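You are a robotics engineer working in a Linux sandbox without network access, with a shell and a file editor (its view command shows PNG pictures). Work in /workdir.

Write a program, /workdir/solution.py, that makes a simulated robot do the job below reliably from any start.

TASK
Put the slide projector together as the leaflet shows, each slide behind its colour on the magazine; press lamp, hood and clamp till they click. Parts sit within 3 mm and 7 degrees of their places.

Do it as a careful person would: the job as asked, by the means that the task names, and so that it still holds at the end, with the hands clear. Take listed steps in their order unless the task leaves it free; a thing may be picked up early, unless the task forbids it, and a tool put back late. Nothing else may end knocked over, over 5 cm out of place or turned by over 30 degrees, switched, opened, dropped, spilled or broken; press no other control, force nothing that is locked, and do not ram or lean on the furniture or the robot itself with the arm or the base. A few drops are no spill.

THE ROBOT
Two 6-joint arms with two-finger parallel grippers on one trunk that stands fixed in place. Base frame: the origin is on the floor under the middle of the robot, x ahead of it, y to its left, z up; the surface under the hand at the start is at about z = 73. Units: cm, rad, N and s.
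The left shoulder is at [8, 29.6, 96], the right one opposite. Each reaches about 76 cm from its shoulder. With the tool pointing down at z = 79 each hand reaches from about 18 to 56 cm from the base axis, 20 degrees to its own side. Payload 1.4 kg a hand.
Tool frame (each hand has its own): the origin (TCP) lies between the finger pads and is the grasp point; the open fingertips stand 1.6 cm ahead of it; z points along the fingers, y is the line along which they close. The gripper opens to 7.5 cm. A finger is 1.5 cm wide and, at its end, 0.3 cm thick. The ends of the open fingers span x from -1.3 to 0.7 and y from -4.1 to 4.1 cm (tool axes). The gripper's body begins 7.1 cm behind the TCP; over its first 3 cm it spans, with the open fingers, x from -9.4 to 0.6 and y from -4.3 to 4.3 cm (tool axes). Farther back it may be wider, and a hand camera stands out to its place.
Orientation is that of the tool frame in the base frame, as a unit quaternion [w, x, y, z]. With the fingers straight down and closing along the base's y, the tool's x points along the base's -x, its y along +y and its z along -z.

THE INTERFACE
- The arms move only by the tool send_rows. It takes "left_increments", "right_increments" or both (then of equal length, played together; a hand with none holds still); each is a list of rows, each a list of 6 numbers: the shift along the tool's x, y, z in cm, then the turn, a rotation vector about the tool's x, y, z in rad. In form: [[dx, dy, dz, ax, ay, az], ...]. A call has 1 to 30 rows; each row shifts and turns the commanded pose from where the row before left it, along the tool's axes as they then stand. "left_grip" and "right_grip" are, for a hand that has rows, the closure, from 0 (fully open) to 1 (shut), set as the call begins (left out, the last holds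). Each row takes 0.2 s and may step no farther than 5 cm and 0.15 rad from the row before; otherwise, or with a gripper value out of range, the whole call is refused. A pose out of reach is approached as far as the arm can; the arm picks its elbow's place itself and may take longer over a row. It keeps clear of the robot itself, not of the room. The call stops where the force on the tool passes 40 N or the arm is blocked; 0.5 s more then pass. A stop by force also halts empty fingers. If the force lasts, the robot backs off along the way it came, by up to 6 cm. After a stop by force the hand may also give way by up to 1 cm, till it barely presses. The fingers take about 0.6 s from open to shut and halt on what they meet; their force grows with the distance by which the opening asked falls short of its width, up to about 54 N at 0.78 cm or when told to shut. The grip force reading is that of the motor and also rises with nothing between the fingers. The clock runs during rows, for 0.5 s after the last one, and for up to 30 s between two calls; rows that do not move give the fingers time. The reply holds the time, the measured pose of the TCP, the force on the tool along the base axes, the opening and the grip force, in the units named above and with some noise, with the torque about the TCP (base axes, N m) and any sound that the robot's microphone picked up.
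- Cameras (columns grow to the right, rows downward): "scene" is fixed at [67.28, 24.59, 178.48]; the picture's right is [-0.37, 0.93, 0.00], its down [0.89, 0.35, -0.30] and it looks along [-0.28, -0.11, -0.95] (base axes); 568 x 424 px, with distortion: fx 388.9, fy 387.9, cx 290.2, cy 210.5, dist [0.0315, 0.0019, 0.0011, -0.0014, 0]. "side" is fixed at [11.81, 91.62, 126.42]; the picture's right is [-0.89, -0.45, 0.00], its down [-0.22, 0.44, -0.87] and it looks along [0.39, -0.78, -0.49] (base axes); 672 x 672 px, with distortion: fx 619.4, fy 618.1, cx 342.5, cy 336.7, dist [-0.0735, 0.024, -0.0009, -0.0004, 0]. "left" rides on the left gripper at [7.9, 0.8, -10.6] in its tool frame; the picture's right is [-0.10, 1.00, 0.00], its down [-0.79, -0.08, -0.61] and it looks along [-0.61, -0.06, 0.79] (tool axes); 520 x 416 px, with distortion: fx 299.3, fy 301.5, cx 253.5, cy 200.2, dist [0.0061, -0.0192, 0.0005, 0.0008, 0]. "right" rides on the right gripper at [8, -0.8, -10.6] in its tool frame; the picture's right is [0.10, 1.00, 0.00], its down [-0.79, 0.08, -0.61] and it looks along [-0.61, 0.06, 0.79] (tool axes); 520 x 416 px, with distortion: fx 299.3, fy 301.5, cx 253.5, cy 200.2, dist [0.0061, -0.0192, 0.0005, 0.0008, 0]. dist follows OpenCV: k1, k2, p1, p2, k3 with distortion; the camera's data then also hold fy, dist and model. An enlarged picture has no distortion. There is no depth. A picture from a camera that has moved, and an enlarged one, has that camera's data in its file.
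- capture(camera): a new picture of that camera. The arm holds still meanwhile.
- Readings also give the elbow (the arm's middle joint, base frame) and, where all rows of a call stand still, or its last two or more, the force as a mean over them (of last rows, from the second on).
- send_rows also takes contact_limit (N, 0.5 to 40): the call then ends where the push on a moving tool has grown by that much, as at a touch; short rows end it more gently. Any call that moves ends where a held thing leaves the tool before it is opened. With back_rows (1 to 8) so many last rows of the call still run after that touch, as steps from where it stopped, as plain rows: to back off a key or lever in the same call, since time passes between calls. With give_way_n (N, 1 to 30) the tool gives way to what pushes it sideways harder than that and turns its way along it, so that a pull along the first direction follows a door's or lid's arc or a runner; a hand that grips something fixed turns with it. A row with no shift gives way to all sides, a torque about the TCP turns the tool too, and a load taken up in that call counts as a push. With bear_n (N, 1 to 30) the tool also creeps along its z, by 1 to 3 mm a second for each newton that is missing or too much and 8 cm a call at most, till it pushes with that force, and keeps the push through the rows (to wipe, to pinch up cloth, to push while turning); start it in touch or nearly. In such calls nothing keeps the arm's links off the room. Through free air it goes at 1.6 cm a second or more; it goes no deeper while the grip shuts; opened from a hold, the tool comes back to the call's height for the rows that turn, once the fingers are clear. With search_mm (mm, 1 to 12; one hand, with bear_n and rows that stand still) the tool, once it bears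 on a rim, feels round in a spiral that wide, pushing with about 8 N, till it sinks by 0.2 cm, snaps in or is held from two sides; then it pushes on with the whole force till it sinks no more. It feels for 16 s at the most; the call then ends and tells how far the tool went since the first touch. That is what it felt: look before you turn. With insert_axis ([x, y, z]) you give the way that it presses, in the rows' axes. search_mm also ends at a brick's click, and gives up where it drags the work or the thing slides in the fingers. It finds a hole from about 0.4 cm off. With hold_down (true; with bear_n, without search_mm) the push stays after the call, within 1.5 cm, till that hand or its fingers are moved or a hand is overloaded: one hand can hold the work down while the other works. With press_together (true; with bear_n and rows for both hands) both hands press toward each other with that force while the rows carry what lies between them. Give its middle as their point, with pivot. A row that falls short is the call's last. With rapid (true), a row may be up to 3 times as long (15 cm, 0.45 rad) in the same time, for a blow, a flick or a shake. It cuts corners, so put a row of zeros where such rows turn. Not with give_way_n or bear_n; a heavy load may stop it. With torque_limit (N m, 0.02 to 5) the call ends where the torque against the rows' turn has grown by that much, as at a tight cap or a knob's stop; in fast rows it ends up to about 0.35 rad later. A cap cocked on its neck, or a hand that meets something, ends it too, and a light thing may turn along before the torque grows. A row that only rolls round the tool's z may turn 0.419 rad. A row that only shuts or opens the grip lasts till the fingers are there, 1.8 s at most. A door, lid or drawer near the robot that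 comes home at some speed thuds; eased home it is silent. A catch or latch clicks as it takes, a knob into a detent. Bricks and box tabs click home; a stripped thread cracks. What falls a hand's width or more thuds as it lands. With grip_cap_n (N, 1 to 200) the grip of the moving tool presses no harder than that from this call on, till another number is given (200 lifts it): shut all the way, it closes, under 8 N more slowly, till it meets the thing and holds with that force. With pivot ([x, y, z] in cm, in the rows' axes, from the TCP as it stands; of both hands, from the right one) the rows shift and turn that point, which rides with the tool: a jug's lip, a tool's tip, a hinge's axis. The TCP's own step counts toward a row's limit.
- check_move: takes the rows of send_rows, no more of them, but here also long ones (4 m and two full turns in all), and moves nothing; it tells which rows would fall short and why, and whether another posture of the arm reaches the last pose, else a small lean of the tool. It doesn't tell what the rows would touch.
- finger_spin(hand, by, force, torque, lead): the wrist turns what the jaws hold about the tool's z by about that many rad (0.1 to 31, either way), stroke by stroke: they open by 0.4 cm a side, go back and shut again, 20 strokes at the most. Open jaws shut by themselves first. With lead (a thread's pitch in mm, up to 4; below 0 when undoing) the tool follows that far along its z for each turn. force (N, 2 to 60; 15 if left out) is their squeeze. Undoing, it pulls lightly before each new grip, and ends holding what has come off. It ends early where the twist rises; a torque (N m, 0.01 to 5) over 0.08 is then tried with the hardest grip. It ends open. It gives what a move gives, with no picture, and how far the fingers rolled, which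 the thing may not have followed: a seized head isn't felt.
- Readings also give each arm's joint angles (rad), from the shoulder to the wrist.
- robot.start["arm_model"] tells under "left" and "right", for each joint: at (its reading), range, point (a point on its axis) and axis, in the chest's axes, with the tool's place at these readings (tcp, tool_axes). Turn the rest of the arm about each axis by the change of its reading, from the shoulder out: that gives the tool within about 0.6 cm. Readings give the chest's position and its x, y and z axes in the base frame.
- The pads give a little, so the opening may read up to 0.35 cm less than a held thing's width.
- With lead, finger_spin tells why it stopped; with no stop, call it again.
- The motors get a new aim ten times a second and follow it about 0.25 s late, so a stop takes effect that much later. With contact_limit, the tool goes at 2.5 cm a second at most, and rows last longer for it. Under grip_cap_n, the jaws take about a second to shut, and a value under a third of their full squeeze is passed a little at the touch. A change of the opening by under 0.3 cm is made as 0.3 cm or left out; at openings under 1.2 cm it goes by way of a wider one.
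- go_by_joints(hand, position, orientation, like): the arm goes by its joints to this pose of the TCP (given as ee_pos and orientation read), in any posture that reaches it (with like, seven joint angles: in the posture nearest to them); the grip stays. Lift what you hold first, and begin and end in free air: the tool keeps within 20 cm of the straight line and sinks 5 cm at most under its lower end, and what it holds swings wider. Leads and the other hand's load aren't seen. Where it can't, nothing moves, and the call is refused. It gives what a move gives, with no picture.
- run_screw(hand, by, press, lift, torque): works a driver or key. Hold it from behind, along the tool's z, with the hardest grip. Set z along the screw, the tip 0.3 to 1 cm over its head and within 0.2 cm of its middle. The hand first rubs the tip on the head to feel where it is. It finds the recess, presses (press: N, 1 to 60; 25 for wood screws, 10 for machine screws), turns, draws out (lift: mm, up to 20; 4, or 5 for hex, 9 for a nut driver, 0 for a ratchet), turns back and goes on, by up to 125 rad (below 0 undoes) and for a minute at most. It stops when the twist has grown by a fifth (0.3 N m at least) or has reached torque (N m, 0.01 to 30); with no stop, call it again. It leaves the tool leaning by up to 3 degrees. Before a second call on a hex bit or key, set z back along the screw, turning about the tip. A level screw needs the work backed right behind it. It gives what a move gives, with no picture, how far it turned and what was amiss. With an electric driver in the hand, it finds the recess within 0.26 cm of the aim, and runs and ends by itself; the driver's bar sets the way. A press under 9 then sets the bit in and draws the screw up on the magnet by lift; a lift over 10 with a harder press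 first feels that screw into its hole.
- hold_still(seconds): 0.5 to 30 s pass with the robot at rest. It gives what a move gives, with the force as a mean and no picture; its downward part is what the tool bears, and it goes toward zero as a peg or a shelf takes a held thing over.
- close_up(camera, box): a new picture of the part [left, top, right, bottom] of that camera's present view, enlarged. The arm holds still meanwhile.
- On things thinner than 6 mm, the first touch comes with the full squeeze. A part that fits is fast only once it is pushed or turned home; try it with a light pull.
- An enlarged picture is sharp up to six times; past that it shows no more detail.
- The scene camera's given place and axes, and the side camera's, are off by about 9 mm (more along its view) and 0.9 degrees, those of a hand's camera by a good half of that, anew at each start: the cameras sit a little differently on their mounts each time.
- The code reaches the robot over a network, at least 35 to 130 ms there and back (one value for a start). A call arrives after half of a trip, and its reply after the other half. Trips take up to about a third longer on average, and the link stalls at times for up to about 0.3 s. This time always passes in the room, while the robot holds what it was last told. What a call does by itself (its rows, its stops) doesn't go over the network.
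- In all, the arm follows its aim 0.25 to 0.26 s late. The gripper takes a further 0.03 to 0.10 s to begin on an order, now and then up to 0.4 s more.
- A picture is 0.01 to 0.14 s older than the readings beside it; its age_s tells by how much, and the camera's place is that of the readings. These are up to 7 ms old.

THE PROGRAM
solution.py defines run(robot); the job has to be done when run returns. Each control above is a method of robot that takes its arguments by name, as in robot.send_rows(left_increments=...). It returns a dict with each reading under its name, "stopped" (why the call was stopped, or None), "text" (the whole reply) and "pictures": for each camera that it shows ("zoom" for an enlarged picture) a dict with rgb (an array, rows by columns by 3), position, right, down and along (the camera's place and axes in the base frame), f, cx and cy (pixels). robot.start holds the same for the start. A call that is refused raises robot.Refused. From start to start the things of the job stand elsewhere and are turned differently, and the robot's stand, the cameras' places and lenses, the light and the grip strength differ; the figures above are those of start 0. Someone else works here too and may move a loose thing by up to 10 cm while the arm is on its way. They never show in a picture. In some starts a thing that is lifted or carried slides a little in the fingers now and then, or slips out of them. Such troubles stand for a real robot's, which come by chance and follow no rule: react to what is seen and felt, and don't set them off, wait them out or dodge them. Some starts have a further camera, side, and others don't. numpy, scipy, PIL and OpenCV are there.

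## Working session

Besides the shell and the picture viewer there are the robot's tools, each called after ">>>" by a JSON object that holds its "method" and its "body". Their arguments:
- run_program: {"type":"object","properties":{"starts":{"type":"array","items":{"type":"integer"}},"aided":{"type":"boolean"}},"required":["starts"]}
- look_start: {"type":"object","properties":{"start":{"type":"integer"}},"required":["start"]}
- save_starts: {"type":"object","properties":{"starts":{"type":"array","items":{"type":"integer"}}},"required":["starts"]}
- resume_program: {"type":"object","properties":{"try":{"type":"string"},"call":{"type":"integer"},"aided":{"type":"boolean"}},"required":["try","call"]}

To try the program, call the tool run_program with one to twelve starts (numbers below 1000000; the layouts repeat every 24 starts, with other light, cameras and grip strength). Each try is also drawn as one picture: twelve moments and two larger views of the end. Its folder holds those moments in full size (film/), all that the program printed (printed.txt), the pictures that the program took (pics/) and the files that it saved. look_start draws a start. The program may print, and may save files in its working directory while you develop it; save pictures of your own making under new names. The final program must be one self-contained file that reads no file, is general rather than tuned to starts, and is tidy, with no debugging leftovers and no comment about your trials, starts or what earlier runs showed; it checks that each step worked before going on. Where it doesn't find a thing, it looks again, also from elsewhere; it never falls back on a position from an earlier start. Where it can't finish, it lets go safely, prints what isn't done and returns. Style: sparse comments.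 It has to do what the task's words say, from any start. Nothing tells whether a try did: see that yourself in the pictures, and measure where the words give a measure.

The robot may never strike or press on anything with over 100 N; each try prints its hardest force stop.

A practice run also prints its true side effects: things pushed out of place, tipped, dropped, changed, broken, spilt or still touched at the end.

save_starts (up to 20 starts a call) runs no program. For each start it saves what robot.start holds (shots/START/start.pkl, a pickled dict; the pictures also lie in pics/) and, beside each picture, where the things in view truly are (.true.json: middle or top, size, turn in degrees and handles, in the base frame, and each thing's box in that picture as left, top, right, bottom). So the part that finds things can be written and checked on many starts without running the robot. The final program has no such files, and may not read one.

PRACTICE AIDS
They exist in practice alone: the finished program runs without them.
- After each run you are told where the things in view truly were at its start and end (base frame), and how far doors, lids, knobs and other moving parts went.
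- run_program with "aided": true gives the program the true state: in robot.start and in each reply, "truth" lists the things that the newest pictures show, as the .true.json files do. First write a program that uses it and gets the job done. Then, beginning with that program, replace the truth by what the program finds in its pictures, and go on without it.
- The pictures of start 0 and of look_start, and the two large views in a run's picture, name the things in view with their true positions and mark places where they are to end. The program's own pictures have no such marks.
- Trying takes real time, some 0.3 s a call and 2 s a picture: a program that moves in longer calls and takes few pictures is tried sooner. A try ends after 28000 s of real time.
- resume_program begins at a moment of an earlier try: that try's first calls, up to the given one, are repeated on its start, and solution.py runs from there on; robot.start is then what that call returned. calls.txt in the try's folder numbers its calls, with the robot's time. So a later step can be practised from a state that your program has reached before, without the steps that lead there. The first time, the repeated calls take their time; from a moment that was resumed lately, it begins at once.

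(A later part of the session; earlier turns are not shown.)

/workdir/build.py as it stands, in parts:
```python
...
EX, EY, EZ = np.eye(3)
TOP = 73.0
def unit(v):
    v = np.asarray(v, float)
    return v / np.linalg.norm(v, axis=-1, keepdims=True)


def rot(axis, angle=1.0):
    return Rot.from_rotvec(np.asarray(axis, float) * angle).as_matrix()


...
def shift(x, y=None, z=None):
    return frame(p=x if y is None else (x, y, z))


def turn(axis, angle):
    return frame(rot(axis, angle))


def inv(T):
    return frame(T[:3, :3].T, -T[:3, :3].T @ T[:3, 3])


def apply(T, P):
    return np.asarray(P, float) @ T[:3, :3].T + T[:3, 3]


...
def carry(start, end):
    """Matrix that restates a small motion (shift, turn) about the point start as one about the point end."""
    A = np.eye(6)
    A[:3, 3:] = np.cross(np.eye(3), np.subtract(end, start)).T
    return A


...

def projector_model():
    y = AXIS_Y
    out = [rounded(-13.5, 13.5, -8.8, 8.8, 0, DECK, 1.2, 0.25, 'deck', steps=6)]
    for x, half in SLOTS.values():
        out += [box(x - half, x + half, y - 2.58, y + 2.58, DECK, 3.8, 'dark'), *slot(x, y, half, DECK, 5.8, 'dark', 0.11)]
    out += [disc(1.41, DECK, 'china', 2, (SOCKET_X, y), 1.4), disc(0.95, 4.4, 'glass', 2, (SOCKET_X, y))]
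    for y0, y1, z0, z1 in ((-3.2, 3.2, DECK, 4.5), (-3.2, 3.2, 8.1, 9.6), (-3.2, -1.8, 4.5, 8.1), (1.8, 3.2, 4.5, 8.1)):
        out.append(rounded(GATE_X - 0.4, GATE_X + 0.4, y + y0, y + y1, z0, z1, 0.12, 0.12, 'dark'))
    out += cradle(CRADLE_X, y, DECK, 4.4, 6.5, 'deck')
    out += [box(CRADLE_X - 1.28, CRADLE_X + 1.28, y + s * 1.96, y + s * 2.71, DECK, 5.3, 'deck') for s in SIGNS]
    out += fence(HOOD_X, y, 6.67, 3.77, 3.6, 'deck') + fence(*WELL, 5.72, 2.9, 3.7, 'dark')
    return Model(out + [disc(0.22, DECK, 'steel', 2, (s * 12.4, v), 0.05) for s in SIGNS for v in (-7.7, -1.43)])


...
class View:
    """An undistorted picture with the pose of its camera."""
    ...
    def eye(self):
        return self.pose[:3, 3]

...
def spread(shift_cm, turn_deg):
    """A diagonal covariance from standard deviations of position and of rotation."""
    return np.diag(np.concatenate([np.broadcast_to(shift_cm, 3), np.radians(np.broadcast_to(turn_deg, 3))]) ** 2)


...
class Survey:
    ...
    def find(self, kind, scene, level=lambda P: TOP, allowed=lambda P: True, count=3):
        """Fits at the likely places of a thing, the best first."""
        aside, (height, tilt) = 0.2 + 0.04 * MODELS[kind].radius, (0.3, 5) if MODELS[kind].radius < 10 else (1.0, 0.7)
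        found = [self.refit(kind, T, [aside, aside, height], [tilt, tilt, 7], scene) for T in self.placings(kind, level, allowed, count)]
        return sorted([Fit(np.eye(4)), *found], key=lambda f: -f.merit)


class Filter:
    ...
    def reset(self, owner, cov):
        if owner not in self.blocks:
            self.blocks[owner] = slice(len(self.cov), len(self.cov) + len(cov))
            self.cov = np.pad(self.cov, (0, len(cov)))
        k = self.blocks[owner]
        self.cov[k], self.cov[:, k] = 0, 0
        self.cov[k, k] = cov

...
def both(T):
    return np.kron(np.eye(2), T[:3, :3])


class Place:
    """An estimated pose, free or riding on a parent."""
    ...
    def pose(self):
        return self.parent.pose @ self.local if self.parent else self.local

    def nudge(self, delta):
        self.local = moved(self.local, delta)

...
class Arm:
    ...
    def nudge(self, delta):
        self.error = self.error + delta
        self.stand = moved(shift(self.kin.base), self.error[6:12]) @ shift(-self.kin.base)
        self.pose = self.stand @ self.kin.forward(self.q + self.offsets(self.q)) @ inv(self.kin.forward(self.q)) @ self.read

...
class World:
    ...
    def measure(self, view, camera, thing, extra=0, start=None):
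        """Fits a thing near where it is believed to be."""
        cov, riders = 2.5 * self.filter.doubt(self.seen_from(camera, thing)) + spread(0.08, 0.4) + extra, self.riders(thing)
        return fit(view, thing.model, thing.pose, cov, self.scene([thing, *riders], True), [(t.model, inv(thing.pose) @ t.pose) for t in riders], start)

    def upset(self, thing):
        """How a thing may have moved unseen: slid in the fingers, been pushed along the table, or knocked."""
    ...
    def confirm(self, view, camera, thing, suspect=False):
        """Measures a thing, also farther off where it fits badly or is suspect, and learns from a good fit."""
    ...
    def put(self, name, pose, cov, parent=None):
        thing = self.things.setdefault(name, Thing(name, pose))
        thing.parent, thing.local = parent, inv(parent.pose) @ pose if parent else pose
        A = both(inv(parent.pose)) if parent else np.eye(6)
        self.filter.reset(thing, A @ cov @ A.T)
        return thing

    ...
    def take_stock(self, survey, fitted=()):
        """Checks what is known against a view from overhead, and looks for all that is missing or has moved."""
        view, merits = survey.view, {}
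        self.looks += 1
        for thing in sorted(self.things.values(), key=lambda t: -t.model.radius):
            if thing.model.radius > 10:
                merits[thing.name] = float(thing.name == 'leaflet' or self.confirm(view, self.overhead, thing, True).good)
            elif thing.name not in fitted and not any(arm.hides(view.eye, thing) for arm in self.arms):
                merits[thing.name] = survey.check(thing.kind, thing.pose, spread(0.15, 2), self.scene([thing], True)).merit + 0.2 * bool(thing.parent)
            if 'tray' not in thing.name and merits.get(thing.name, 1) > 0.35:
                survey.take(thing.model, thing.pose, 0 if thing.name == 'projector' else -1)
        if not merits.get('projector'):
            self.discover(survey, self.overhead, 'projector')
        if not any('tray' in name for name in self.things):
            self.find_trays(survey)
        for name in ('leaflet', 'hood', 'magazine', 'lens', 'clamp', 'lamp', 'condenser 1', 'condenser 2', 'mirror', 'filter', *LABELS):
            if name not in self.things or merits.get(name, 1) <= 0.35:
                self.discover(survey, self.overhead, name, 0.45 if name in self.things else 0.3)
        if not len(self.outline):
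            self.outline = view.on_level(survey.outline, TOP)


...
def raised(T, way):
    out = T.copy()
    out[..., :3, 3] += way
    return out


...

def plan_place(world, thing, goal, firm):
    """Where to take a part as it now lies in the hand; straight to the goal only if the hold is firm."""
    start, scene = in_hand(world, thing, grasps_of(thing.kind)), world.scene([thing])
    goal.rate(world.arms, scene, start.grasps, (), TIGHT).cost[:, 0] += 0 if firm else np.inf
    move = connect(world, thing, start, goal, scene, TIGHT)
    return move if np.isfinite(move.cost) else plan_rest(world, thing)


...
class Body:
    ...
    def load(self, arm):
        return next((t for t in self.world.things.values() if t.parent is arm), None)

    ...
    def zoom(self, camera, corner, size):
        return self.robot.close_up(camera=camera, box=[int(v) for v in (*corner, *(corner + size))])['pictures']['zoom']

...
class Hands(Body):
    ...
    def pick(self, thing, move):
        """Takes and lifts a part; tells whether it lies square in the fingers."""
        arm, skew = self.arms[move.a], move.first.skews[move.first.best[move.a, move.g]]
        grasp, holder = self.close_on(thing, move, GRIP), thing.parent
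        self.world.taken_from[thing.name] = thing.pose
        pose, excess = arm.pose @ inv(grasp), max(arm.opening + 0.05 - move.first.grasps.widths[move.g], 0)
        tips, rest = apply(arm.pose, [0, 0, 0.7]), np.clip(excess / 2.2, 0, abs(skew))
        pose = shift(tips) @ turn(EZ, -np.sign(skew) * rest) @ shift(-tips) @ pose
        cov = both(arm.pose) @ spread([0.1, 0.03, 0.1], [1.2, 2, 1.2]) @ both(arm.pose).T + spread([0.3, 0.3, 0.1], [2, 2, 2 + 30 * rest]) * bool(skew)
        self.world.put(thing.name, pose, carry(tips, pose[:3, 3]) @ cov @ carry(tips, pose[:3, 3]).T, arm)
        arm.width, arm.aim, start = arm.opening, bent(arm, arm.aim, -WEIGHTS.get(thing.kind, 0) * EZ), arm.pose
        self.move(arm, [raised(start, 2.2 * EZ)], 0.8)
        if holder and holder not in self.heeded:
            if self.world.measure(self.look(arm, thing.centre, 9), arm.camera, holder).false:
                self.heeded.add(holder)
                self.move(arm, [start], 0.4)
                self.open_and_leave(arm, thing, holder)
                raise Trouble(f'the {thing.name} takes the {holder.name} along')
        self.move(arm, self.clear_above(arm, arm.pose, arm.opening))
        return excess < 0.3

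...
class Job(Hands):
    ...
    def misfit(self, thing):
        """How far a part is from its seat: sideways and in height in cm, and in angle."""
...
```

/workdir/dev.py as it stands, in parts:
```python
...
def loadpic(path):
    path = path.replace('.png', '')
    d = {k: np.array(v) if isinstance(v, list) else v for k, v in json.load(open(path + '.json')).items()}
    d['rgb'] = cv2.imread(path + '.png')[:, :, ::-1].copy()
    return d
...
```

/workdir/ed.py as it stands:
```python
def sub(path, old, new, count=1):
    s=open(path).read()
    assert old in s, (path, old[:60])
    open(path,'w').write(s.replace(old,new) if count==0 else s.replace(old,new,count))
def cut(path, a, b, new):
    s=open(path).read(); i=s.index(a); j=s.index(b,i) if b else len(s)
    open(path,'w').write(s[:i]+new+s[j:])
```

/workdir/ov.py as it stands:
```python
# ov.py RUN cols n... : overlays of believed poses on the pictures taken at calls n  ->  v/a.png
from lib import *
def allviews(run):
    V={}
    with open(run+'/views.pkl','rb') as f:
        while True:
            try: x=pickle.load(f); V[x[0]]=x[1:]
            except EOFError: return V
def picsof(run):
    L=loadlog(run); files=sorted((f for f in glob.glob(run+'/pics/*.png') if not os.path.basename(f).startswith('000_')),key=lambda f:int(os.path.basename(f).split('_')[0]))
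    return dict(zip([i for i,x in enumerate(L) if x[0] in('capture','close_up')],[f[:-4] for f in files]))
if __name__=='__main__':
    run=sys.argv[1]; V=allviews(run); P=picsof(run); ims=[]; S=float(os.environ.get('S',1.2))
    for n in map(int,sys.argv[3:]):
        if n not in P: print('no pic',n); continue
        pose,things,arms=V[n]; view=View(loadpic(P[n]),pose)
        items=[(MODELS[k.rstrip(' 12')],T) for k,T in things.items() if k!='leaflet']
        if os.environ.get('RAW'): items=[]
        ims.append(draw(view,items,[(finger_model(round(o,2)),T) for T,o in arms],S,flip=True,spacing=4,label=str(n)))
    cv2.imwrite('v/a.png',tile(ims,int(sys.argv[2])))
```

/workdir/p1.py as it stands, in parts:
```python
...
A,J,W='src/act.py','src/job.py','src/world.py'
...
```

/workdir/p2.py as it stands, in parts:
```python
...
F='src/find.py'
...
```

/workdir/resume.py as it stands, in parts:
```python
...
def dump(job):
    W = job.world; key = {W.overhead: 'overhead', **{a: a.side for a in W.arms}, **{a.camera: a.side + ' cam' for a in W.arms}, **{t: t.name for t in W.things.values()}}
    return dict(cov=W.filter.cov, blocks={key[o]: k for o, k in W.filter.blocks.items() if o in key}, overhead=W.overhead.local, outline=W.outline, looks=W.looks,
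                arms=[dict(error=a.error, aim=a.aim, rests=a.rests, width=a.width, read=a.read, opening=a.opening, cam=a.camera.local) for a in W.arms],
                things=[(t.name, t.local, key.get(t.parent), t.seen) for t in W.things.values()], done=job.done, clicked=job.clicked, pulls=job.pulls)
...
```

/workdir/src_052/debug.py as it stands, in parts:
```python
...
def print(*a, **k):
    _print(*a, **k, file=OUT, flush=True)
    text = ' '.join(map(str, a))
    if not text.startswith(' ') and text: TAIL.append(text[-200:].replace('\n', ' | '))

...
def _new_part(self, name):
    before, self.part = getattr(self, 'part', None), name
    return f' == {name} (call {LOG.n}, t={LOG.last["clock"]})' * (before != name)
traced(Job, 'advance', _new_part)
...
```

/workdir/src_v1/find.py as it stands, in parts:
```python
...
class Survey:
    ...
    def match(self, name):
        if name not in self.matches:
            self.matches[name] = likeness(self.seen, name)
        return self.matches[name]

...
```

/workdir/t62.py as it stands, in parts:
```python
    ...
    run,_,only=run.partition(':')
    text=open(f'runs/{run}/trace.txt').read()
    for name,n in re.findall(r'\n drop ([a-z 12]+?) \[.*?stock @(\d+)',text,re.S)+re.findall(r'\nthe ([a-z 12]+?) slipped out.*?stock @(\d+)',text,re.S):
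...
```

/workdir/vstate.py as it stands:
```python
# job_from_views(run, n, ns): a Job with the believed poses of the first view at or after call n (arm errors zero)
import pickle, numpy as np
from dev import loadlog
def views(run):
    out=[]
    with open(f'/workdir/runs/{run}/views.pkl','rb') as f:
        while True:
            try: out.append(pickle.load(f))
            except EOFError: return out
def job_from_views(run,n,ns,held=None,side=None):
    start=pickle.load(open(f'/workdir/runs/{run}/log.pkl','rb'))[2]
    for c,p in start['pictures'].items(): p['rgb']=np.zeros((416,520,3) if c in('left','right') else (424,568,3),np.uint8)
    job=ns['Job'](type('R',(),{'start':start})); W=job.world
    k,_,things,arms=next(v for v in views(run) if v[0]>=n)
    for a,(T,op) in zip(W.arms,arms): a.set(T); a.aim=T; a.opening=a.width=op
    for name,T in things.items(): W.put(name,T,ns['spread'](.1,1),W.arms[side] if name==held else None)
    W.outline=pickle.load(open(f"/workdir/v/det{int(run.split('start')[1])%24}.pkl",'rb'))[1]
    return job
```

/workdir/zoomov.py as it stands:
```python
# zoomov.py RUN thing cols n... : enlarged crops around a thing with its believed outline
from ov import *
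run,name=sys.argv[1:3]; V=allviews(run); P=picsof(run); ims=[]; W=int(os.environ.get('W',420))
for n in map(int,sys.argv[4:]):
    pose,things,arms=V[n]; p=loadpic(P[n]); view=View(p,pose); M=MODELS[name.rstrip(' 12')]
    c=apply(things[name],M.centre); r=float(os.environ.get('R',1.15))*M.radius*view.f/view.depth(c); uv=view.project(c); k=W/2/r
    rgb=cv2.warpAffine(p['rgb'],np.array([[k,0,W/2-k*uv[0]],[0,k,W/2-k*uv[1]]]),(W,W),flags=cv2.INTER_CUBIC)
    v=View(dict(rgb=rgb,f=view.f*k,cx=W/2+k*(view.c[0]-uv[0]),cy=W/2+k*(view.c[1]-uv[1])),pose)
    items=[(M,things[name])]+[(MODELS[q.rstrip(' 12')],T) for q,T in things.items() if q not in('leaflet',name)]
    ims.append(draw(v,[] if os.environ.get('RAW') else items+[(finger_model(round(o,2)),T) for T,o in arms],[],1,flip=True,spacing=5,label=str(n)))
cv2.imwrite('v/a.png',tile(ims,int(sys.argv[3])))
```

View /workdir/runs/052_start208/film.png

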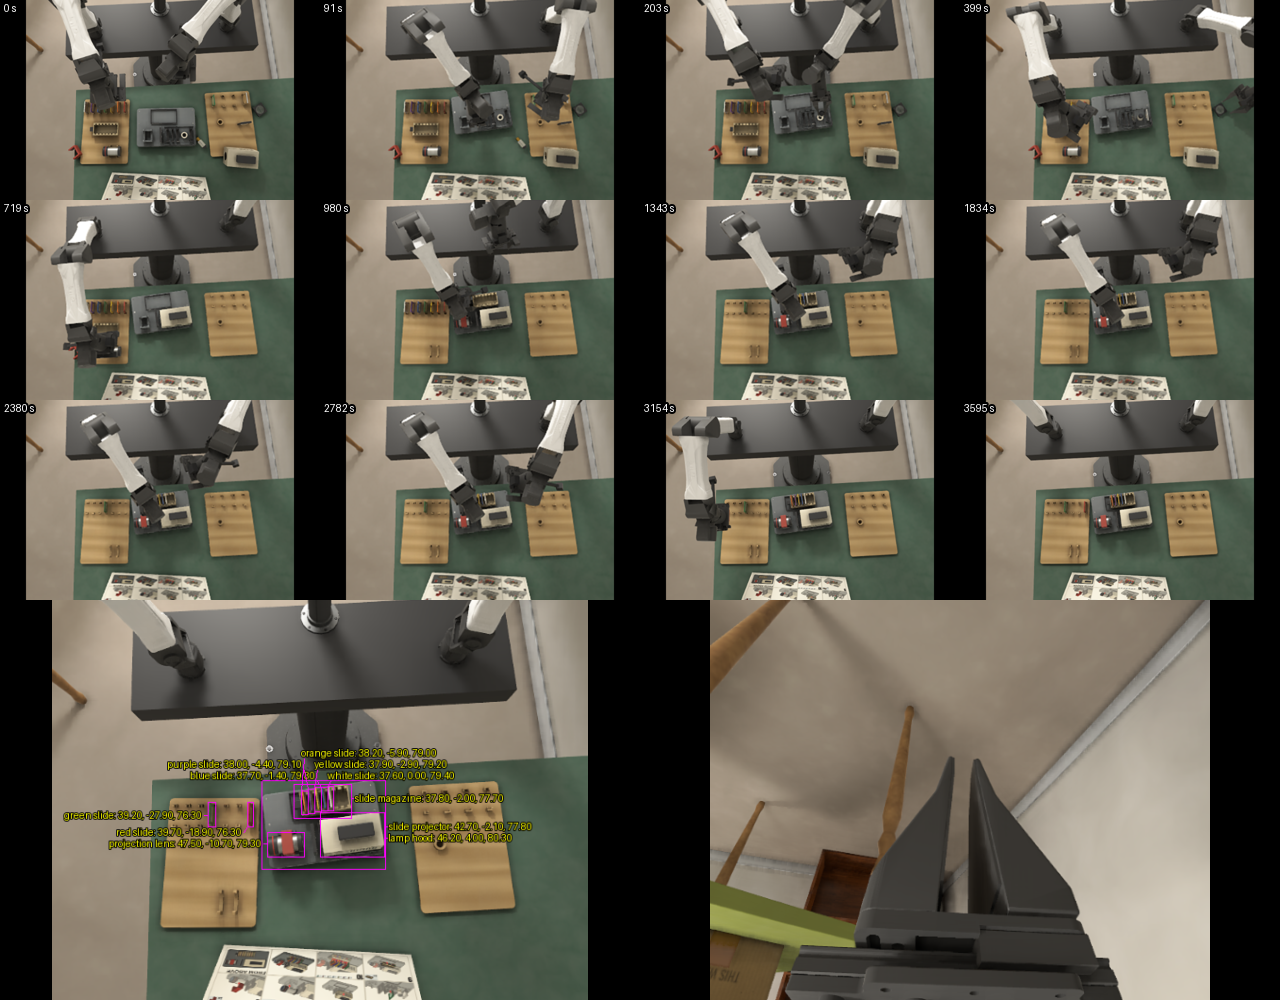

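```bash
cd /workdir && cat > sheet.py <<'E'
# sheet.py RUN t0 t1 cols width: the program's pictures between two robot times -> v/a.png
import sys,cv2,os,json,numpy as np
run,t0,t1,cols,w=sys.argv[1],float(sys.argv[2]),float(sys.argv[3]),int(sys.argv[4]),int(sys.argv[5]); ims=[]; prev=''
for l in open(f'runs/{run}/calls.txt'):
    n,t,_,name=l.split()[:4]; f=f'runs/{run}/pics/{int(n):03d}_zoom.png'
    if name!='close_up': prev=name
    if t0<=float(t)<=t1 and os.path.exists(f) and prev!='capture':
        ims.append(cv2.putText(cv2.resize(cv2.imread(f),(w,w*4//5),interpolation=cv2.INTER_AREA),n,(3,14),0,.5,(0,255,255)))
print(len(ims)); ims+=[ims[0]*0]*(-len(ims)%cols); cv2.imwrite('v/a.png',np.vstack([np.hstack(ims[k:k+cols]) for k in range(0,len(ims),cols)]))
E
python sheet.py 052_start208 870 1030 6 300
```

```text
23
```

View /workdir/v/a.png

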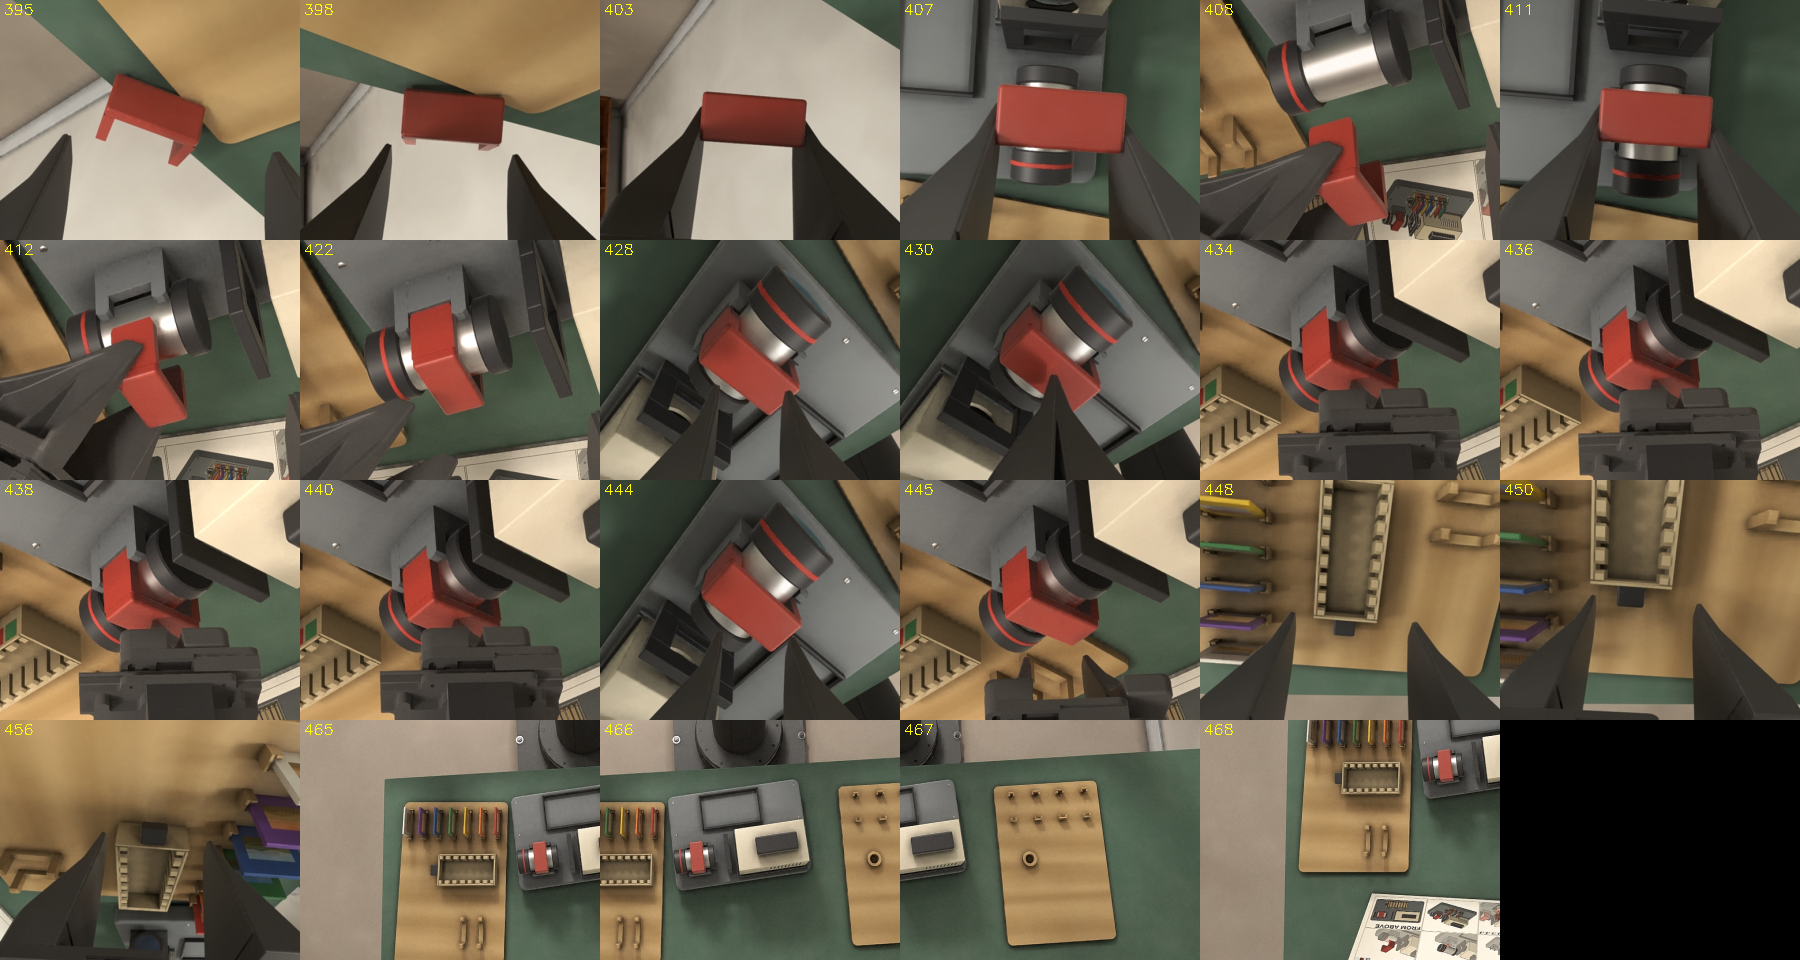

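```bash
cd /workdir; sed -n '/^def guesses/,/^class Fit/p' src/see.py; sed -n '/^def note_view/,/^_stock/p' src/debug.py | head -48; grep -n "def loadpic" -A8 dev.py lib.py | head -14
```

```text
def guesses(view, edges, T, cov, count=6):
    """Likely motions of a model: turns and scales drawn from cov, each tried at every shift in the picture."""
    some = np.linspace(0, len(edges.index) - 1, min(len(edges.index), 160)).astype(int)
    P, uv, normal = [x[some] for x in edges.place(view, T)]
    J = np.stack([jacobian(view, P, np.tile(e, (len(P), 1)), T[:3, 3]) for e in np.eye(2)], 1)
    mean = J.mean(0)
    across = mean @ cov @ mean.T
    gain = cov @ mean.T @ np.linalg.inv(across)
    rest = draw_from(cov - gain @ mean @ cov, 120) * np.linspace(0, 1.3, 120)[:, None] ** 0.5
    warp = np.einsum('nij,rj->rni', J, rest)
    sigma = np.sqrt(across.diagonal().max())
    cell = float(np.clip(max(sigma / 14, np.sqrt((warp ** 2).mean()) / 2.5), 2, 7))
    half, margin = int(min(2.8 * sigma, 220) / cell) + 1, int(min(np.abs(warp).max() / cell + 1, 12))
    warp = np.clip(np.rint(warp / cell).astype(int), -margin, margin) + margin
    grid = cell * np.stack(np.meshgrid(*[np.arange(-half - margin, half + margin + 1)] * 2), -1).astype(np.float32)
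    slopes = view.slopes(cell)
    score = np.zeros((len(rest), 2 * half + 1, 2 * half + 1), np.float32)
    for i, k in enumerate(some):
        at = (uv[i] + grid @ (J[i] @ gain).T).astype(np.float32)
        gx, gy = [cv2.remap(g, at, None, cv2.INTER_NEAREST) for g in slopes]
        nx, ny = normal[i].astype(np.float32)
        response = strength(nx * gx + ny * gy, ny * gx - nx * gy, edges.step[k])
        response = cv2.GaussianBlur(response, (3, 3), 0.7) - 0.7 * cv2.blur(response, (9, 9))
        score += sliding_window_view(response * float(edges.weight[k]), score.shape[1:])[warp[:, i, 1], warp[:, i, 0]]
    shifts = grid[margin:-margin, margin:-margin]
    top = score.max(0) - 0.004 * edges.weight[some].sum() * ((shifts @ np.linalg.inv(across)) * shifts).sum(-1)
    rows, columns = np.nonzero(top == cv2.dilate(top, np.ones((3, 3))))
    order = np.argsort(-top[rows, columns])[:count]
    return [gain @ shifts[r, c] + rest[score[:, r, c].argmax()] for r, c in zip(rows[order], columns[order])], cell


class Fit:
def note_view(self, view):
    if not REPLAY:
        with open('views.pkl', 'ab') as f:
            pickle.dump((LOG.n, view.pose, {n: t.pose for n, t in self.things.items()}, [(a.pose, a.opening) for a in self.arms]), f)
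_observe = World.observe
def observe(self, view, camera, focus=None):
    print(f'    @{LOG.n} {camera.parent.side[0] if camera.parent else "top"}', end='')
    r = _observe(self, view, camera, focus)
    if not focus: print()
    note_view(self, view)
    return r
World.observe = observe
_stock = World.take_stock
dev.py:6:def loadpic(path):
dev.py-7-    path = path.replace('.png', '')
dev.py-8-    d = {k: np.array(v) if isinstance(v, list) else v for k, v in json.load(open(path + '.json')).items()}
dev.py-9-    d['rgb'] = cv2.imread(path + '.png')[:, :, ::-1].copy()
dev.py-10-    return d
dev.py-11-def loadlog(run):
dev.py-12-    out = []
dev.py-13-    with open(run + '/log.pkl', 'rb') as f:
dev.py-14-        while True:
```

```bash
cd /workdir && export OMP_NUM_THREADS=1 OPENBLAS_NUM_THREADS=1 && cat > t65.py <<'E'
# python t65.py names states RUN... : shift the belief on logged views and see what confirm makes of it
from lib import *
from vstate import *
import time
names,states=sys.argv[1].split(','),sys.argv[2].split(','); tally={}; t0=time.time(); MODE=os.environ.get('MODE','axis')
for run in sys.argv[3:]:
    run=run.split('/')[-1]; text=open(f'runs/{run}/trace.txt').read(); V={v[0]:v for v in views(run)}; rng=np.random.default_rng(int(run.split('start')[1]))
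    for name in names:
        per=Counter(); picked=False; held=False
        for line in text.split('\n== ' if False else f' == {name} ')[1].split(' == ')[0].split('\n'):
            if line.startswith('  plan_place'): held=picked=True
            if line.startswith('  open_and'): held=False
            m=re.match(r'    @(\d+) (\w+) .*\*'+name[:9]+' ',line)
            if not m: continue
            n=int(m[1]); job=job_from_views(run,n,globals()); W=job.world; T=W[name].pose; side='lr'.find(m[2])
            a=int(np.argmin([np.linalg.norm(arm.pose[:3,3]-W[name].centre) for arm in W.arms]))
            state='held' if held else 'seated' if job.misfit(W[name])[0]<1 else 'loose' if apply(T,W[name].model.points)[:,2].min()<TOP+1.4 else 'lifted'
            per[state]+=1
            if state not in states or per[state]>(4 if state=='held' else 2): continue
            pic=loadpic(f'runs/{run}/pics/{n:03d}_zoom.png'); axis=T[:3,2 if name=='lamp' else 1 if name in('clamp','condenser 1') else 0]
            for d in (0,1.5,2.3,3,4.3,6):
                cam=Place(V[n][1]); W.filter.reset(cam,spread(0.12,0.35)); view=View(pic,cam.pose)
                way=axis*rng.choice([-1,1]) if MODE=='axis' else rot(EZ,rng.uniform(0,7))@EX
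                P=raised(T,d*unit(way*[1,1,0])+(d>0)*rng.normal(0,1,3)*[.2,.2,0]*(state=='loose')); c=apply(P,W[name].model.centre)
                if MODE!='axis' and d: P=shift(c)@turn(EZ,rng.normal(0,.15))@shift(-c)@P
                t=W.put(name,P,spread(.06,.7),{'held':W.arms[a],'seated':W['projector'],'loose':None}[state])
                keep=(W.arms[a].error.copy(),W['projector'].local,W.filter.cov.copy())
                r=W.confirm(view,cam,t,True); err=np.linalg.norm(apply(V[n][1]@inv(cam.pose)@t.pose,t.model.centre)-apply(T,t.model.centre))
                W.arms[a].nudge(keep[0]-W.arms[a].error); W['projector'].local,W.filter.cov=keep[1:]
                k='ok' if err<0.6 and r.fair else 'WRONG' if r.good else 'wrong' if r.fair else 'no'
                tally.setdefault((name,state),{}).setdefault(d,Counter())[k]+=1
                if d==0 and k[0] in 'wW': print(run,n,name,state,'false jump',err.round(1))
for k,v in tally.items(): print(*k,' | '.join(f"{d}: {c['ok']}/{c['no']}/{c['wrong']}/{c['WRONG']}" for d,c in v.items()))
print('ok/no/fair-wrong/good-wrong %.0fs'%(time.time()-t0))
E
(python t65.py magazine loose,held,seated runs/049_* > v/t65_a.txt 2>&1 &); python t65.py hood,lens,lamp,clamp,'condenser 1' loose runs/049_*; sleep 5; cat v/t65_a.txt
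```

```text
Traceback (most recent call last):
  File "/workdir/t65.py", line 20, in <module>
    pic=loadpic(f'runs/{run}/pics/{n:03d}_zoom.png'); axis=T[:3,2 if name=='lamp' else 1 if name in('clamp','condenser 1') else 0]
  File "/workdir/dev.py", line 8, in loadpic
    d = {k: np.array(v) if isinstance(v, list) else v for k, v in json.load(open(path + '.json')).items()}
                                                                            ~~~~^^^^^^^^^^^^^^^^
FileNotFoundError: [Errno 2] No such file or directory: 'runs/049_start177/pics/366_zoom.json'Traceback (most recent call last):
  File "/workdir/t65.py", line 20, in <module>
    pic=loadpic(f'runs/{run}/pics/{n:03d}_zoom.png'); axis=T[:3,2 if name=='lamp' else 1 if name in('clamp','condenser 1') else 0]
  File "/workdir/dev.py", line 8, in loadpic
    d = {k: np.array(v) if isinstance(v, list) else v for k, v in json.load(open(path + '.json')).items()}
                                                                            ~~~~^^^^^^^^^^^^^^^^
FileNotFoundError: [Errno 2] No such file or directory: 'runs/049_start177/pics/218_zoom.json'
```

```bash
cd /workdir && ls runs/049_start177/pics | wc -l; ls runs/049_start177/pics | grep png | sort -n | sed -n '125,140p' | tr '\n' ' '; grep -n "pics" zoomov.py | cut -c1-200; grep -o '@2[0-2][0-9] [lr]' runs/049_start177/trace.txt | tr '\n' ' '
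```

```text
478
377_zoom.png 381_zoom.png 382_zoom.png 385_zoom.png 386_zoom.png 394_zoom.png 395_zoom.png 397_zoom.png 400_zoom.png 404_zoom.png 406_zoom.png 410_zoom.png 411_zoom.png 413_zoom.png 415_zoom.png 421_zoom.png 3:run,name=sys.argv[1:3]; V=allviews(run); P=picsof(run); ims=[]; W=int(os.environ.get('W',420))
@200 l @201 r @204 l @205 r @215 l @216 r @218 l @220 l @226 l @229 l 
```

```bash
cd /workdir && grep -n "def picsof" -A8 *.py | cut -c1-220 | head -12; head -2 zoomov.py
```

```text
ov.py:9:def picsof(run):
ov.py-10-    L=loadlog(run); files=sorted((f for f in glob.glob(run+'/pics/*.png') if not os.path.basename(f).startswith('000_')),key=lambda f:int(os.path.basename(f).split('_')[0]))
ov.py-11-    return dict(zip([i for i,x in enumerate(L) if x[0] in('capture','close_up')],[f[:-4] for f in files]))
ov.py-12-if __name__=='__main__':
ov.py-13-    run=sys.argv[1]; V=allviews(run); P=picsof(run); ims=[]; S=float(os.environ.get('S',1.2))
ov.py-14-    for n in map(int,sys.argv[3:]):
ov.py-15-        if n not in P: print('no pic',n); continue
ov.py-16-        pose,things,arms=V[n]; view=View(loadpic(P[n]),pose)
ov.py-17-        items=[(MODELS[k.rstrip(' 12')],T) for k,T in things.items() if k!='leaflet']
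# zoomov.py RUN thing cols n... : enlarged crops around a thing with its believed outline
from ov import *
```

```bash
cd /workdir && export OMP_NUM_THREADS=1 OPENBLAS_NUM_THREADS=1 && python - <<'E'
from ed import *
sub('t65.py',"import time","import time\nfrom ov import picsof")
sub('t65.py',"loadpic(f'runs/{run}/pics/{n:03d}_zoom.png')","loadpic(PIC[n])")
sub('t65.py',"V={v[0]:v for v in views(run)};","V={v[0]:v for v in views(run)}; PIC=picsof('runs/'+run);")
E
(python t65.py magazine loose,held,seated runs/049_* > v/t65_a.txt 2>&1 &); python t65.py hood,lens,lamp,clamp,'condenser 1' loose runs/049_*; sleep 25; cat v/t65_a.txt
```

```text
hood loose 0: 20/0/0/0 | 1.5: 19/0/0/1 | 2.3: 18/0/0/2 | 3: 16/0/1/3 | 4.3: 1/5/6/8 | 6: 0/7/4/9
lens loose 0: 20/0/0/0 | 1.5: 19/0/0/1 | 2.3: 14/2/0/4 | 3: 14/4/0/2 | 4.3: 7/13/0/0 | 6: 0/19/1/0
lamp loose 0: 20/0/0/0 | 1.5: 20/0/0/0 | 2.3: 20/0/0/0 | 3: 16/4/0/0 | 4.3: 1/18/0/1 | 6: 0/20/0/0
clamp loose 0: 20/0/0/0 | 1.5: 17/1/0/2 | 2.3: 17/0/0/3 | 3: 10/10/0/0 | 4.3: 2/18/0/0 | 6: 0/20/0/0
condenser 1 loose 0: 20/0/0/0 | 1.5: 20/0/0/0 | 2.3: 20/0/0/0 | 3: 16/3/0/1 | 4.3: 3/13/2/2 | 6: 0/20/0/0
ok/no/fair-wrong/good-wrong 90s
```

```bash
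cd /workdir && sleep 20; cat v/t65_a.txt
```

```text
magazine loose 0: 20/0/0/0 | 1.5: 17/0/0/3 | 2.3: 18/0/0/2 | 3: 10/0/1/9 | 4.3: 0/4/4/12 | 6: 0/11/6/3
magazine held 0: 40/0/0/0 | 1.5: 35/0/1/4 | 2.3: 35/0/1/4 | 3: 34/0/0/6 | 4.3: 23/0/6/11 | 6: 12/8/8/12
magazine seated 0: 20/0/0/0 | 1.5: 19/0/0/1 | 2.3: 13/0/0/7 | 3: 12/1/4/3 | 4.3: 1/0/10/9 | 6: 0/17/3/0
ok/no/fair-wrong/good-wrong 118s
```

```bash
cd /workdir && export OMP_NUM_THREADS=1 OPENBLAS_NUM_THREADS=1 && python - <<'E'
s=open('t65.py').read()
a=s.index("                keep=("); b=s.index("for k,v in tally")
s=s[:a]+'''                err=lambda r: float(np.linalg.norm(apply(r.pose,t.model.centre)-apply(T,t.model.centre)))
                A=W.measure(view,cam,t)
                if A.count>40 and not A.good: A=max(A,W.measure(view,cam,t,start=A.pose),key=lambda f:f.merit)
                M=both(t.parent.pose) if t.parent else np.eye(6); B=W.measure(view,cam,t,M@W.upset(t)@M.T); best=max(A,B,key=lambda f:f.merit)
                t.local=inv(t.parent.pose)@best.pose if t.parent else best.pose; L=carry(t.centre,t.pose[:3,3]); t1=time.time()
                ax=t.pose[:3,np.argmax(t.model.high.max(0)-t.model.low.min(0)+[0,.01,0])]*[1,1,0]
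                C1=W.measure(view,cam,t,L@spread([3,3,.15],2.5)@L.T); t2=time.time()
                C2=W.measure(view,cam,t,L@(spread([.3,.3,.2],3)+np.pad(9*np.outer(ax,ax),(0,3)))@L.T)
                C3=W.measure(view,cam,t,L@spread([2.5,2.5,.3],[4,4,8])@L.T)
                far=lambda r: float(np.linalg.norm(apply(r.pose,t.model.centre)-apply(P,t.model.centre)))
                out.append((name,state,d,run,n,[(err(r),r.support,r.count,r.good,r.fair,r.cost,far(r)) for r in (A,B,C1,C2,C3)],t2-t1))
pickle.dump(out,open(os.environ['OUT'],'wb')); print(time.time()-t0)
'''
open('t66.py','w').write(s.replace("tally={};","out=[];"))
E
(OUT=v/t66_a.pkl python t66.py magazine,lens loose,held,seated runs/049_* > v/t66_a.txt 2>&1 &); OUT=v/t66_b.pkl python t66.py hood,lamp,clamp,'condenser 1' loose runs/049_*; MODE=any OUT=v/t66_c.pkl python t66.py hood,magazine,lens,clamp loose runs/050_*; cat v/t66_a.txt
```

```text
207.83178210258484
270.1506071090698
```

```bash
cd /workdir && sleep 60; cat v/t66_a.txt; cat > t67.py <<'E'
import pickle,sys,numpy as np
from collections import Counter
def rule(F,which,margin,m1=0.1):
    r=F[0]; least=r[1]+(m1 if r[3] else 0.05 if r[4] else -0.02)
    if F[1][3] and F[1][1]>(r[1]+margin if F[1][6]>0.9 and r[4] and m1<0.1 else r[1]+(0.1 if r[3] else 0.05 if r[4] else -0.02)): r=F[1]
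    for k in which:
        if F[k][3] and F[k][6]>0.9 and F[k][1]>max(r[1],F[1][1]*(F[1][6]<0.9))+margin: r=F[k]
    return 'ok' if r[0]<0.6 and r[4] else 'W' if r[3] else 'w' if r[4] else 'no'
for f in sys.argv[1:]:
    D=pickle.load(open(f,'rb'))
    for key in sorted({d[:2] for d in D}):
        print(f[6],*key,end=': ')
        for which,margin,m1 in (((),0,.1),((2,),.04,.09),((3,),.04,.09),((4,),.04,.09),((4,3),.04,.09)):
            c=Counter(rule(d[5],which,margin,m1) for d in D if d[:2]==key and d[2]); z=Counter(rule(d[5],which,margin,m1) for d in D if d[:2]==key and not d[2])
            print(f"{which} {c['ok']}/{c['no']}/{c['w']}/{c['W']} z{z['W']+z['w']} |",end=' ')
        print('%.2fs'%np.mean([d[6] for d in D if d[:2]==key]))
E
python t67.py v/t66_?.pkl
```

```text
b clamp loose: () 46/48/0/6 z0 | (2,) 87/7/0/6 z0 | (3,) 87/9/0/4 z0 | (4,) 90/6/0/4 z0 | (4, 3) 91/5/0/4 z0 | 0.08s
b condenser 1 loose: () 56/38/0/6 z0 | (2,) 96/3/0/1 z0 | (3,) 97/2/0/1 z0 | (4,) 100/0/0/0 z0 | (4, 3) 100/0/0/0 z0 | 0.08s
b hood loose: () 54/12/11/23 z0 | (2,) 89/5/2/4 z0 | (3,) 93/4/1/2 z0 | (4,) 89/5/2/4 z0 | (4, 3) 93/4/1/2 z0 | 0.12s
b lamp loose: () 56/44/0/0 z0 | (2,) 71/29/0/0 z0 | (3,) 73/27/0/0 z0 | (4,) 73/27/0/0 z0 | (4, 3) 76/24/0/0 z0 | 0.07s
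c clamp loose: () 54/36/0/10 z0 | (2,) 73/15/0/12 z0 | (3,) 65/23/0/12 z0 | (4,) 79/9/0/12 z0 | (4, 3) 79/9/0/12 z0 | 0.09s
c hood loose: () 58/36/0/6 z0 | (2,) 77/21/0/2 z0 | (3,) 71/28/0/1 z0 | (4,) 78/19/0/3 z0 | (4, 3) 79/18/0/3 z0 | 0.13s
c lens loose: () 58/38/0/4 z0 | (2,) 75/21/0/4 z0 | (3,) 69/27/0/4 z0 | (4,) 79/18/0/3 z0 | (4, 3) 80/17/0/3 z0 | 0.11s
c magazine loose: () 47/34/0/19 z0 | (2,) 86/6/0/8 z0 | (3,) 68/25/0/7 z0 | (4,) 82/4/0/14 z0 | (4, 3) 83/4/0/13 z0 | 0.15s
```

```bash
cd /workdir && sleep 30; cat v/t66_a.txt; python t67.py v/t66_a.pkl; cat > t68.py <<'E'
import sys; sys.argv=sys.argv[:1]
from t67 import *
import glob
for f in sorted(glob.glob('v/t66_?.pkl')):
    D=pickle.load(open(f,'rb')); base={(d[3],d[4]):d[5][0][1] for d in D if not d[2]}
    for d in D:
        if rule(d[5],(4,3),.04,.09) in 'W' and d[:2] not in (('lens','held'),('lens','seated')): print(f[6],d[0][:4],d[1][:4],d[2],d[3][9:],d[4],'true %.2f'%base[d[3],d[4]],' '.join('%.1f:%.2f/%d'%d[5][k][:3] for k in (0,1,3,4)))
E
python t68.py | head -60
```

```text
b clam loos 1.5 195 344 true 0.63 0.7:0.61/202 0.6:0.63/203 0.6:0.63/203 0.6:0.63/203
b clam loos 6 195 344 true 0.63 4.9:0.22/165 5.4:0.25/210 2.9:0.36/227 2.0:0.47/233
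b hood loos 6 196 225 true 0.61 5.7:0.50/234 5.8:0.47/211 3.5:0.37/207 3.3:0.39/197
b clam loos 2.3 196 307 true 0.73 1.2:0.71/42 1.1:0.72/43 1.1:0.72/43 1.2:0.73/42
b clam loos 3 196 307 true 0.73 4.4:0.24/104 0.9:0.71/56 0.9:0.71/57 0.4:0.74/53
b hood loos 6 198 242 true 0.68 5.3:0.19/735 3.2:0.18/396 0.8:0.44/670 0.7:0.44/674
c maga loos 4.3 187 389 true 0.58 4.3:0.12/513 4.6:0.27/277 4.3:0.43/134 4.3:0.49/171
c clam loos 1.5 187 321 true 0.69 0.3:0.53/128 0.9:0.70/137 1.0:0.72/157 1.0:0.72/157
c clam loos 3 187 321 true 0.69 1.0:0.62/126 0.7:0.63/130 1.1:0.70/136 1.2:0.63/132
c clam loos 4.3 187 321 true 0.69 2.9:0.43/134 1.5:0.67/144 1.1:0.71/157 1.1:0.71/157
c clam loos 6 187 321 true 0.69 6.6:0.05/125 4.5:0.09/135 5.6:0.24/104 1.1:0.69/136
c maga loos 4.3 188 504 true 0.72 4.4:0.20/900 4.3:0.25/879 4.4:0.27/900 1.5:0.60/900
c maga loos 6 188 504 true 0.72 6.2:0.12/465 4.5:0.58/593 3.0:0.59/751 3.0:0.59/751
c lens loos 1.5 188 349 true 0.61 0.8:0.62/216 0.5:0.63/215 0.4:0.63/215 0.4:0.62/218
c lens loos 3 188 349 true 0.61 2.3:0.52/214 1.1:0.62/215 0.7:0.62/215 0.6:0.62/217
c hood loos 4.3 190 301 true 0.71 4.5:0.03/407 3.5:0.34/214 0.5:0.46/223 0.6:0.55/200
c hood loos 6 190 301 true 0.71 5.9:0.11/216 5.5:0.14/192 1.1:0.44/164 2.7:0.23/212
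c maga loos 6 190 528 true 0.62 5.6:0.07/900 5.1:0.13/900 4.5:0.21/785 1.7:0.41/900
c maga loos 1.5 191 390 true 0.66 1.5:0.63/900 0.4:0.52/900 0.0:0.65/900 0.0:0.66/900
c maga loos 2.3 191 390 true 0.66 2.4:0.23/900 3.0:0.64/900 3.0:0.64/900 3.0:0.64/900
c maga loos 6 194 445 true 0.65 6.2:0.18/900 5.9:0.16/847 5.7:0.17/760 1.6:0.48/886
c maga loos 4.3 194 447 true 0.66 5.0:0.26/426 2.5:0.32/512 1.9:0.47/518 1.9:0.45/503
c maga loos 6 194 447 true 0.66 5.9:0.24/646 6.3:0.24/452 6.4:0.26/342 2.1:0.42/524
c lens loos 4.3 194 372 true 0.62 4.7:0.22/251 2.6:0.34/226 0.7:0.46/343 0.7:0.46/342
c clam loos 1.5 194 399 true 0.61 0.6:0.59/129 1.1:0.63/126 1.7:0.64/129 1.8:0.64/129
c clam loos 2.3 194 399 true 0.61 1.9:0.39/146 1.9:0.64/129 2.2:0.64/131 2.4:0.64/130
c clam loos 3 194 399 true 0.61 2.4:0.67/114 1.0:0.59/138 0.1:0.63/127 0.1:0.62/125
c clam loos 6 194 399 true 0.61 4.9:0.59/137 4.3:0.60/139 4.5:0.62/135 4.4:0.61/139
c clam loos 2.3 194 401 true 0.63 2.0:0.34/152 0.8:0.50/131 0.7:0.52/128 0.9:0.59/84
c clam loos 6 194 401 true 0.63 5.9:0.36/63 2.6:0.58/95 2.6:0.51/107 2.6:0.51/106
c clam loos 3 197 406 true 0.65 2.2:0.51/129 0.8:0.55/152 0.8:0.55/153 0.8:0.55/153
c maga loos 6 199 370 true 0.71 5.8:0.10/783 6.1:0.20/817 6.1:0.20/822 1.5:0.55/900
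c maga loos 6 200 368 true 0.66 5.8:0.16/680 5.5:0.24/709 5.5:0.24/707 1.5:0.54/866
c maga loos 4.3 202 401 true 0.59 4.5:0.11/900 2.1:0.28/731 0.9:0.41/668 1.0:0.41/634
c maga loos 6 202 401 true 0.59 6.4:0.18/563 7.1:0.21/673 5.9:0.18/735 2.1:0.42/628
c hood loos 6 203 212 true 0.78 6.4:0.21/224 5.7:0.21/196 5.7:0.21/202 3.6:0.52/212
c clam loos 6 203 310 true 0.75 5.7:0.15/208 5.5:0.17/95 3.8:0.35/168 8.4:0.59/75Traceback (most recent call last):
  File "/workdir/t67.py", line 10, in <module>
    D=pickle.load(open(f,'rb'))
                  ~~~~^^^^^^^^
FileNotFoundError: [Errno 2] No such file or directory: 'v/t66_a.pkl'
```

```bash
cd /workdir && for i in $(seq 50); do [ -f v/t66_a.pkl ] && break; sleep 10; done; cat v/t66_a.txt; python t67.py v/t66_a.pkl; python - <<'E'
import pickle,glob,numpy as np
for f in sorted(glob.glob('/workdir/v/t66_?.pkl')):
    D=pickle.load(open(f,'rb'))
    for key in sorted({d[:2] for d in D}):
        g=sorted(round(d[5][3][1]-d[5][0][1],2) for d in D if d[:2]==key and not d[2] and d[5][3][0]>0.9)
        w=sorted(round(d[5][3][1]-max(d[5][0][1],d[5][1][1]),2) for d in D if d[:2]==key and d[2] and d[5][3][0]<0.6 and min(d[5][0][0],d[5][1][0])>0.9 and (d[5][0][4] or d[5][1][3]))
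        print(f[-5],key,'false far gains',np.array(g),'true gains',np.array(w[:8]))
E
```

```text
598.8924331665039
a lens held: () 173/12/4/11 z1 | (2,) 179/8/2/11 z1 | (3,) 180/8/2/10 z1 | (4,) 183/6/2/9 z1 | (4, 3) 183/6/2/9 z1 | 0.11s
a lens loose: () 53/35/3/9 z0 | (2,) 79/15/3/3 z0 | (3,) 78/14/3/5 z0 | (4,) 84/10/3/3 z0 | (4, 3) 85/10/3/2 z0 | 0.11s
a lens seated: () 37/29/4/30 z0 | (2,) 68/10/4/18 z0 | (3,) 70/10/2/18 z0 | (4,) 66/10/3/21 z0 | (4, 3) 70/8/2/20 z0 | 0.11s
a magazine held: () 139/8/16/37 z0 | (2,) 165/6/12/17 z0 | (3,) 167/5/13/15 z0 | (4,) 163/6/13/18 z0 | (4, 3) 168/5/13/14 z0 | 0.14s
a magazine loose: () 45/15/11/29 z0 | (2,) 79/2/1/18 z0 | (3,) 82/1/2/15 z0 | (4,) 82/4/1/13 z0 | (4, 3) 87/1/1/11 z0 | 0.15s
a magazine seated: () 51/14/12/23 z0 | (2,) 88/0/1/11 z0 | (3,) 92/0/0/8 z0 | (4,) 91/0/0/9 z0 | (4, 3) 96/0/0/4 z0 | 0.15s
a ('lens', 'held') false far gains [] true gains [0.16 0.25 0.25]
a ('lens', 'loose') false far gains [] true gains [0.16]
a ('lens', 'seated') false far gains [] true gains [0.02 0.03 0.07 0.11 0.2 ]
a ('magazine', 'held') false far gains [] true gains [0.05 0.07 0.07 0.07 0.08 0.11 0.12 0.12]
a ('magazine', 'loose') false far gains [] true gains [0.07 0.08 0.08 0.09 0.11 0.11 0.12 0.12]
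a ('magazine', 'seated') false far gains [] true gains [0.08 0.09 0.1  0.13 0.13 0.15 0.16 0.17]
b ('clamp', 'loose') false far gains [] true gains []
b ('condenser 1', 'loose') false far gains [] true gains [0.13 0.16 0.24]
b ('hood', 'loose') false far gains [] true gains [0.15 0.19 0.19 0.2  0.2  0.21 0.21 0.22]
b ('lamp', 'loose') false far gains [] true gains []
c ('clamp', 'loose') false far gains [0.02 0.03] true gains [-0.04]
c ('hood', 'loose') false far gains [] true gains [0.1  0.14 0.16 0.25 0.25 0.3  0.31]
c ('lens', 'loose') false far gains [] true gains []
c ('magazine', 'loose') false far gains [] true gains [0.1  0.11 0.12 0.16 0.18 0.18 0.19 0.2 ]
```

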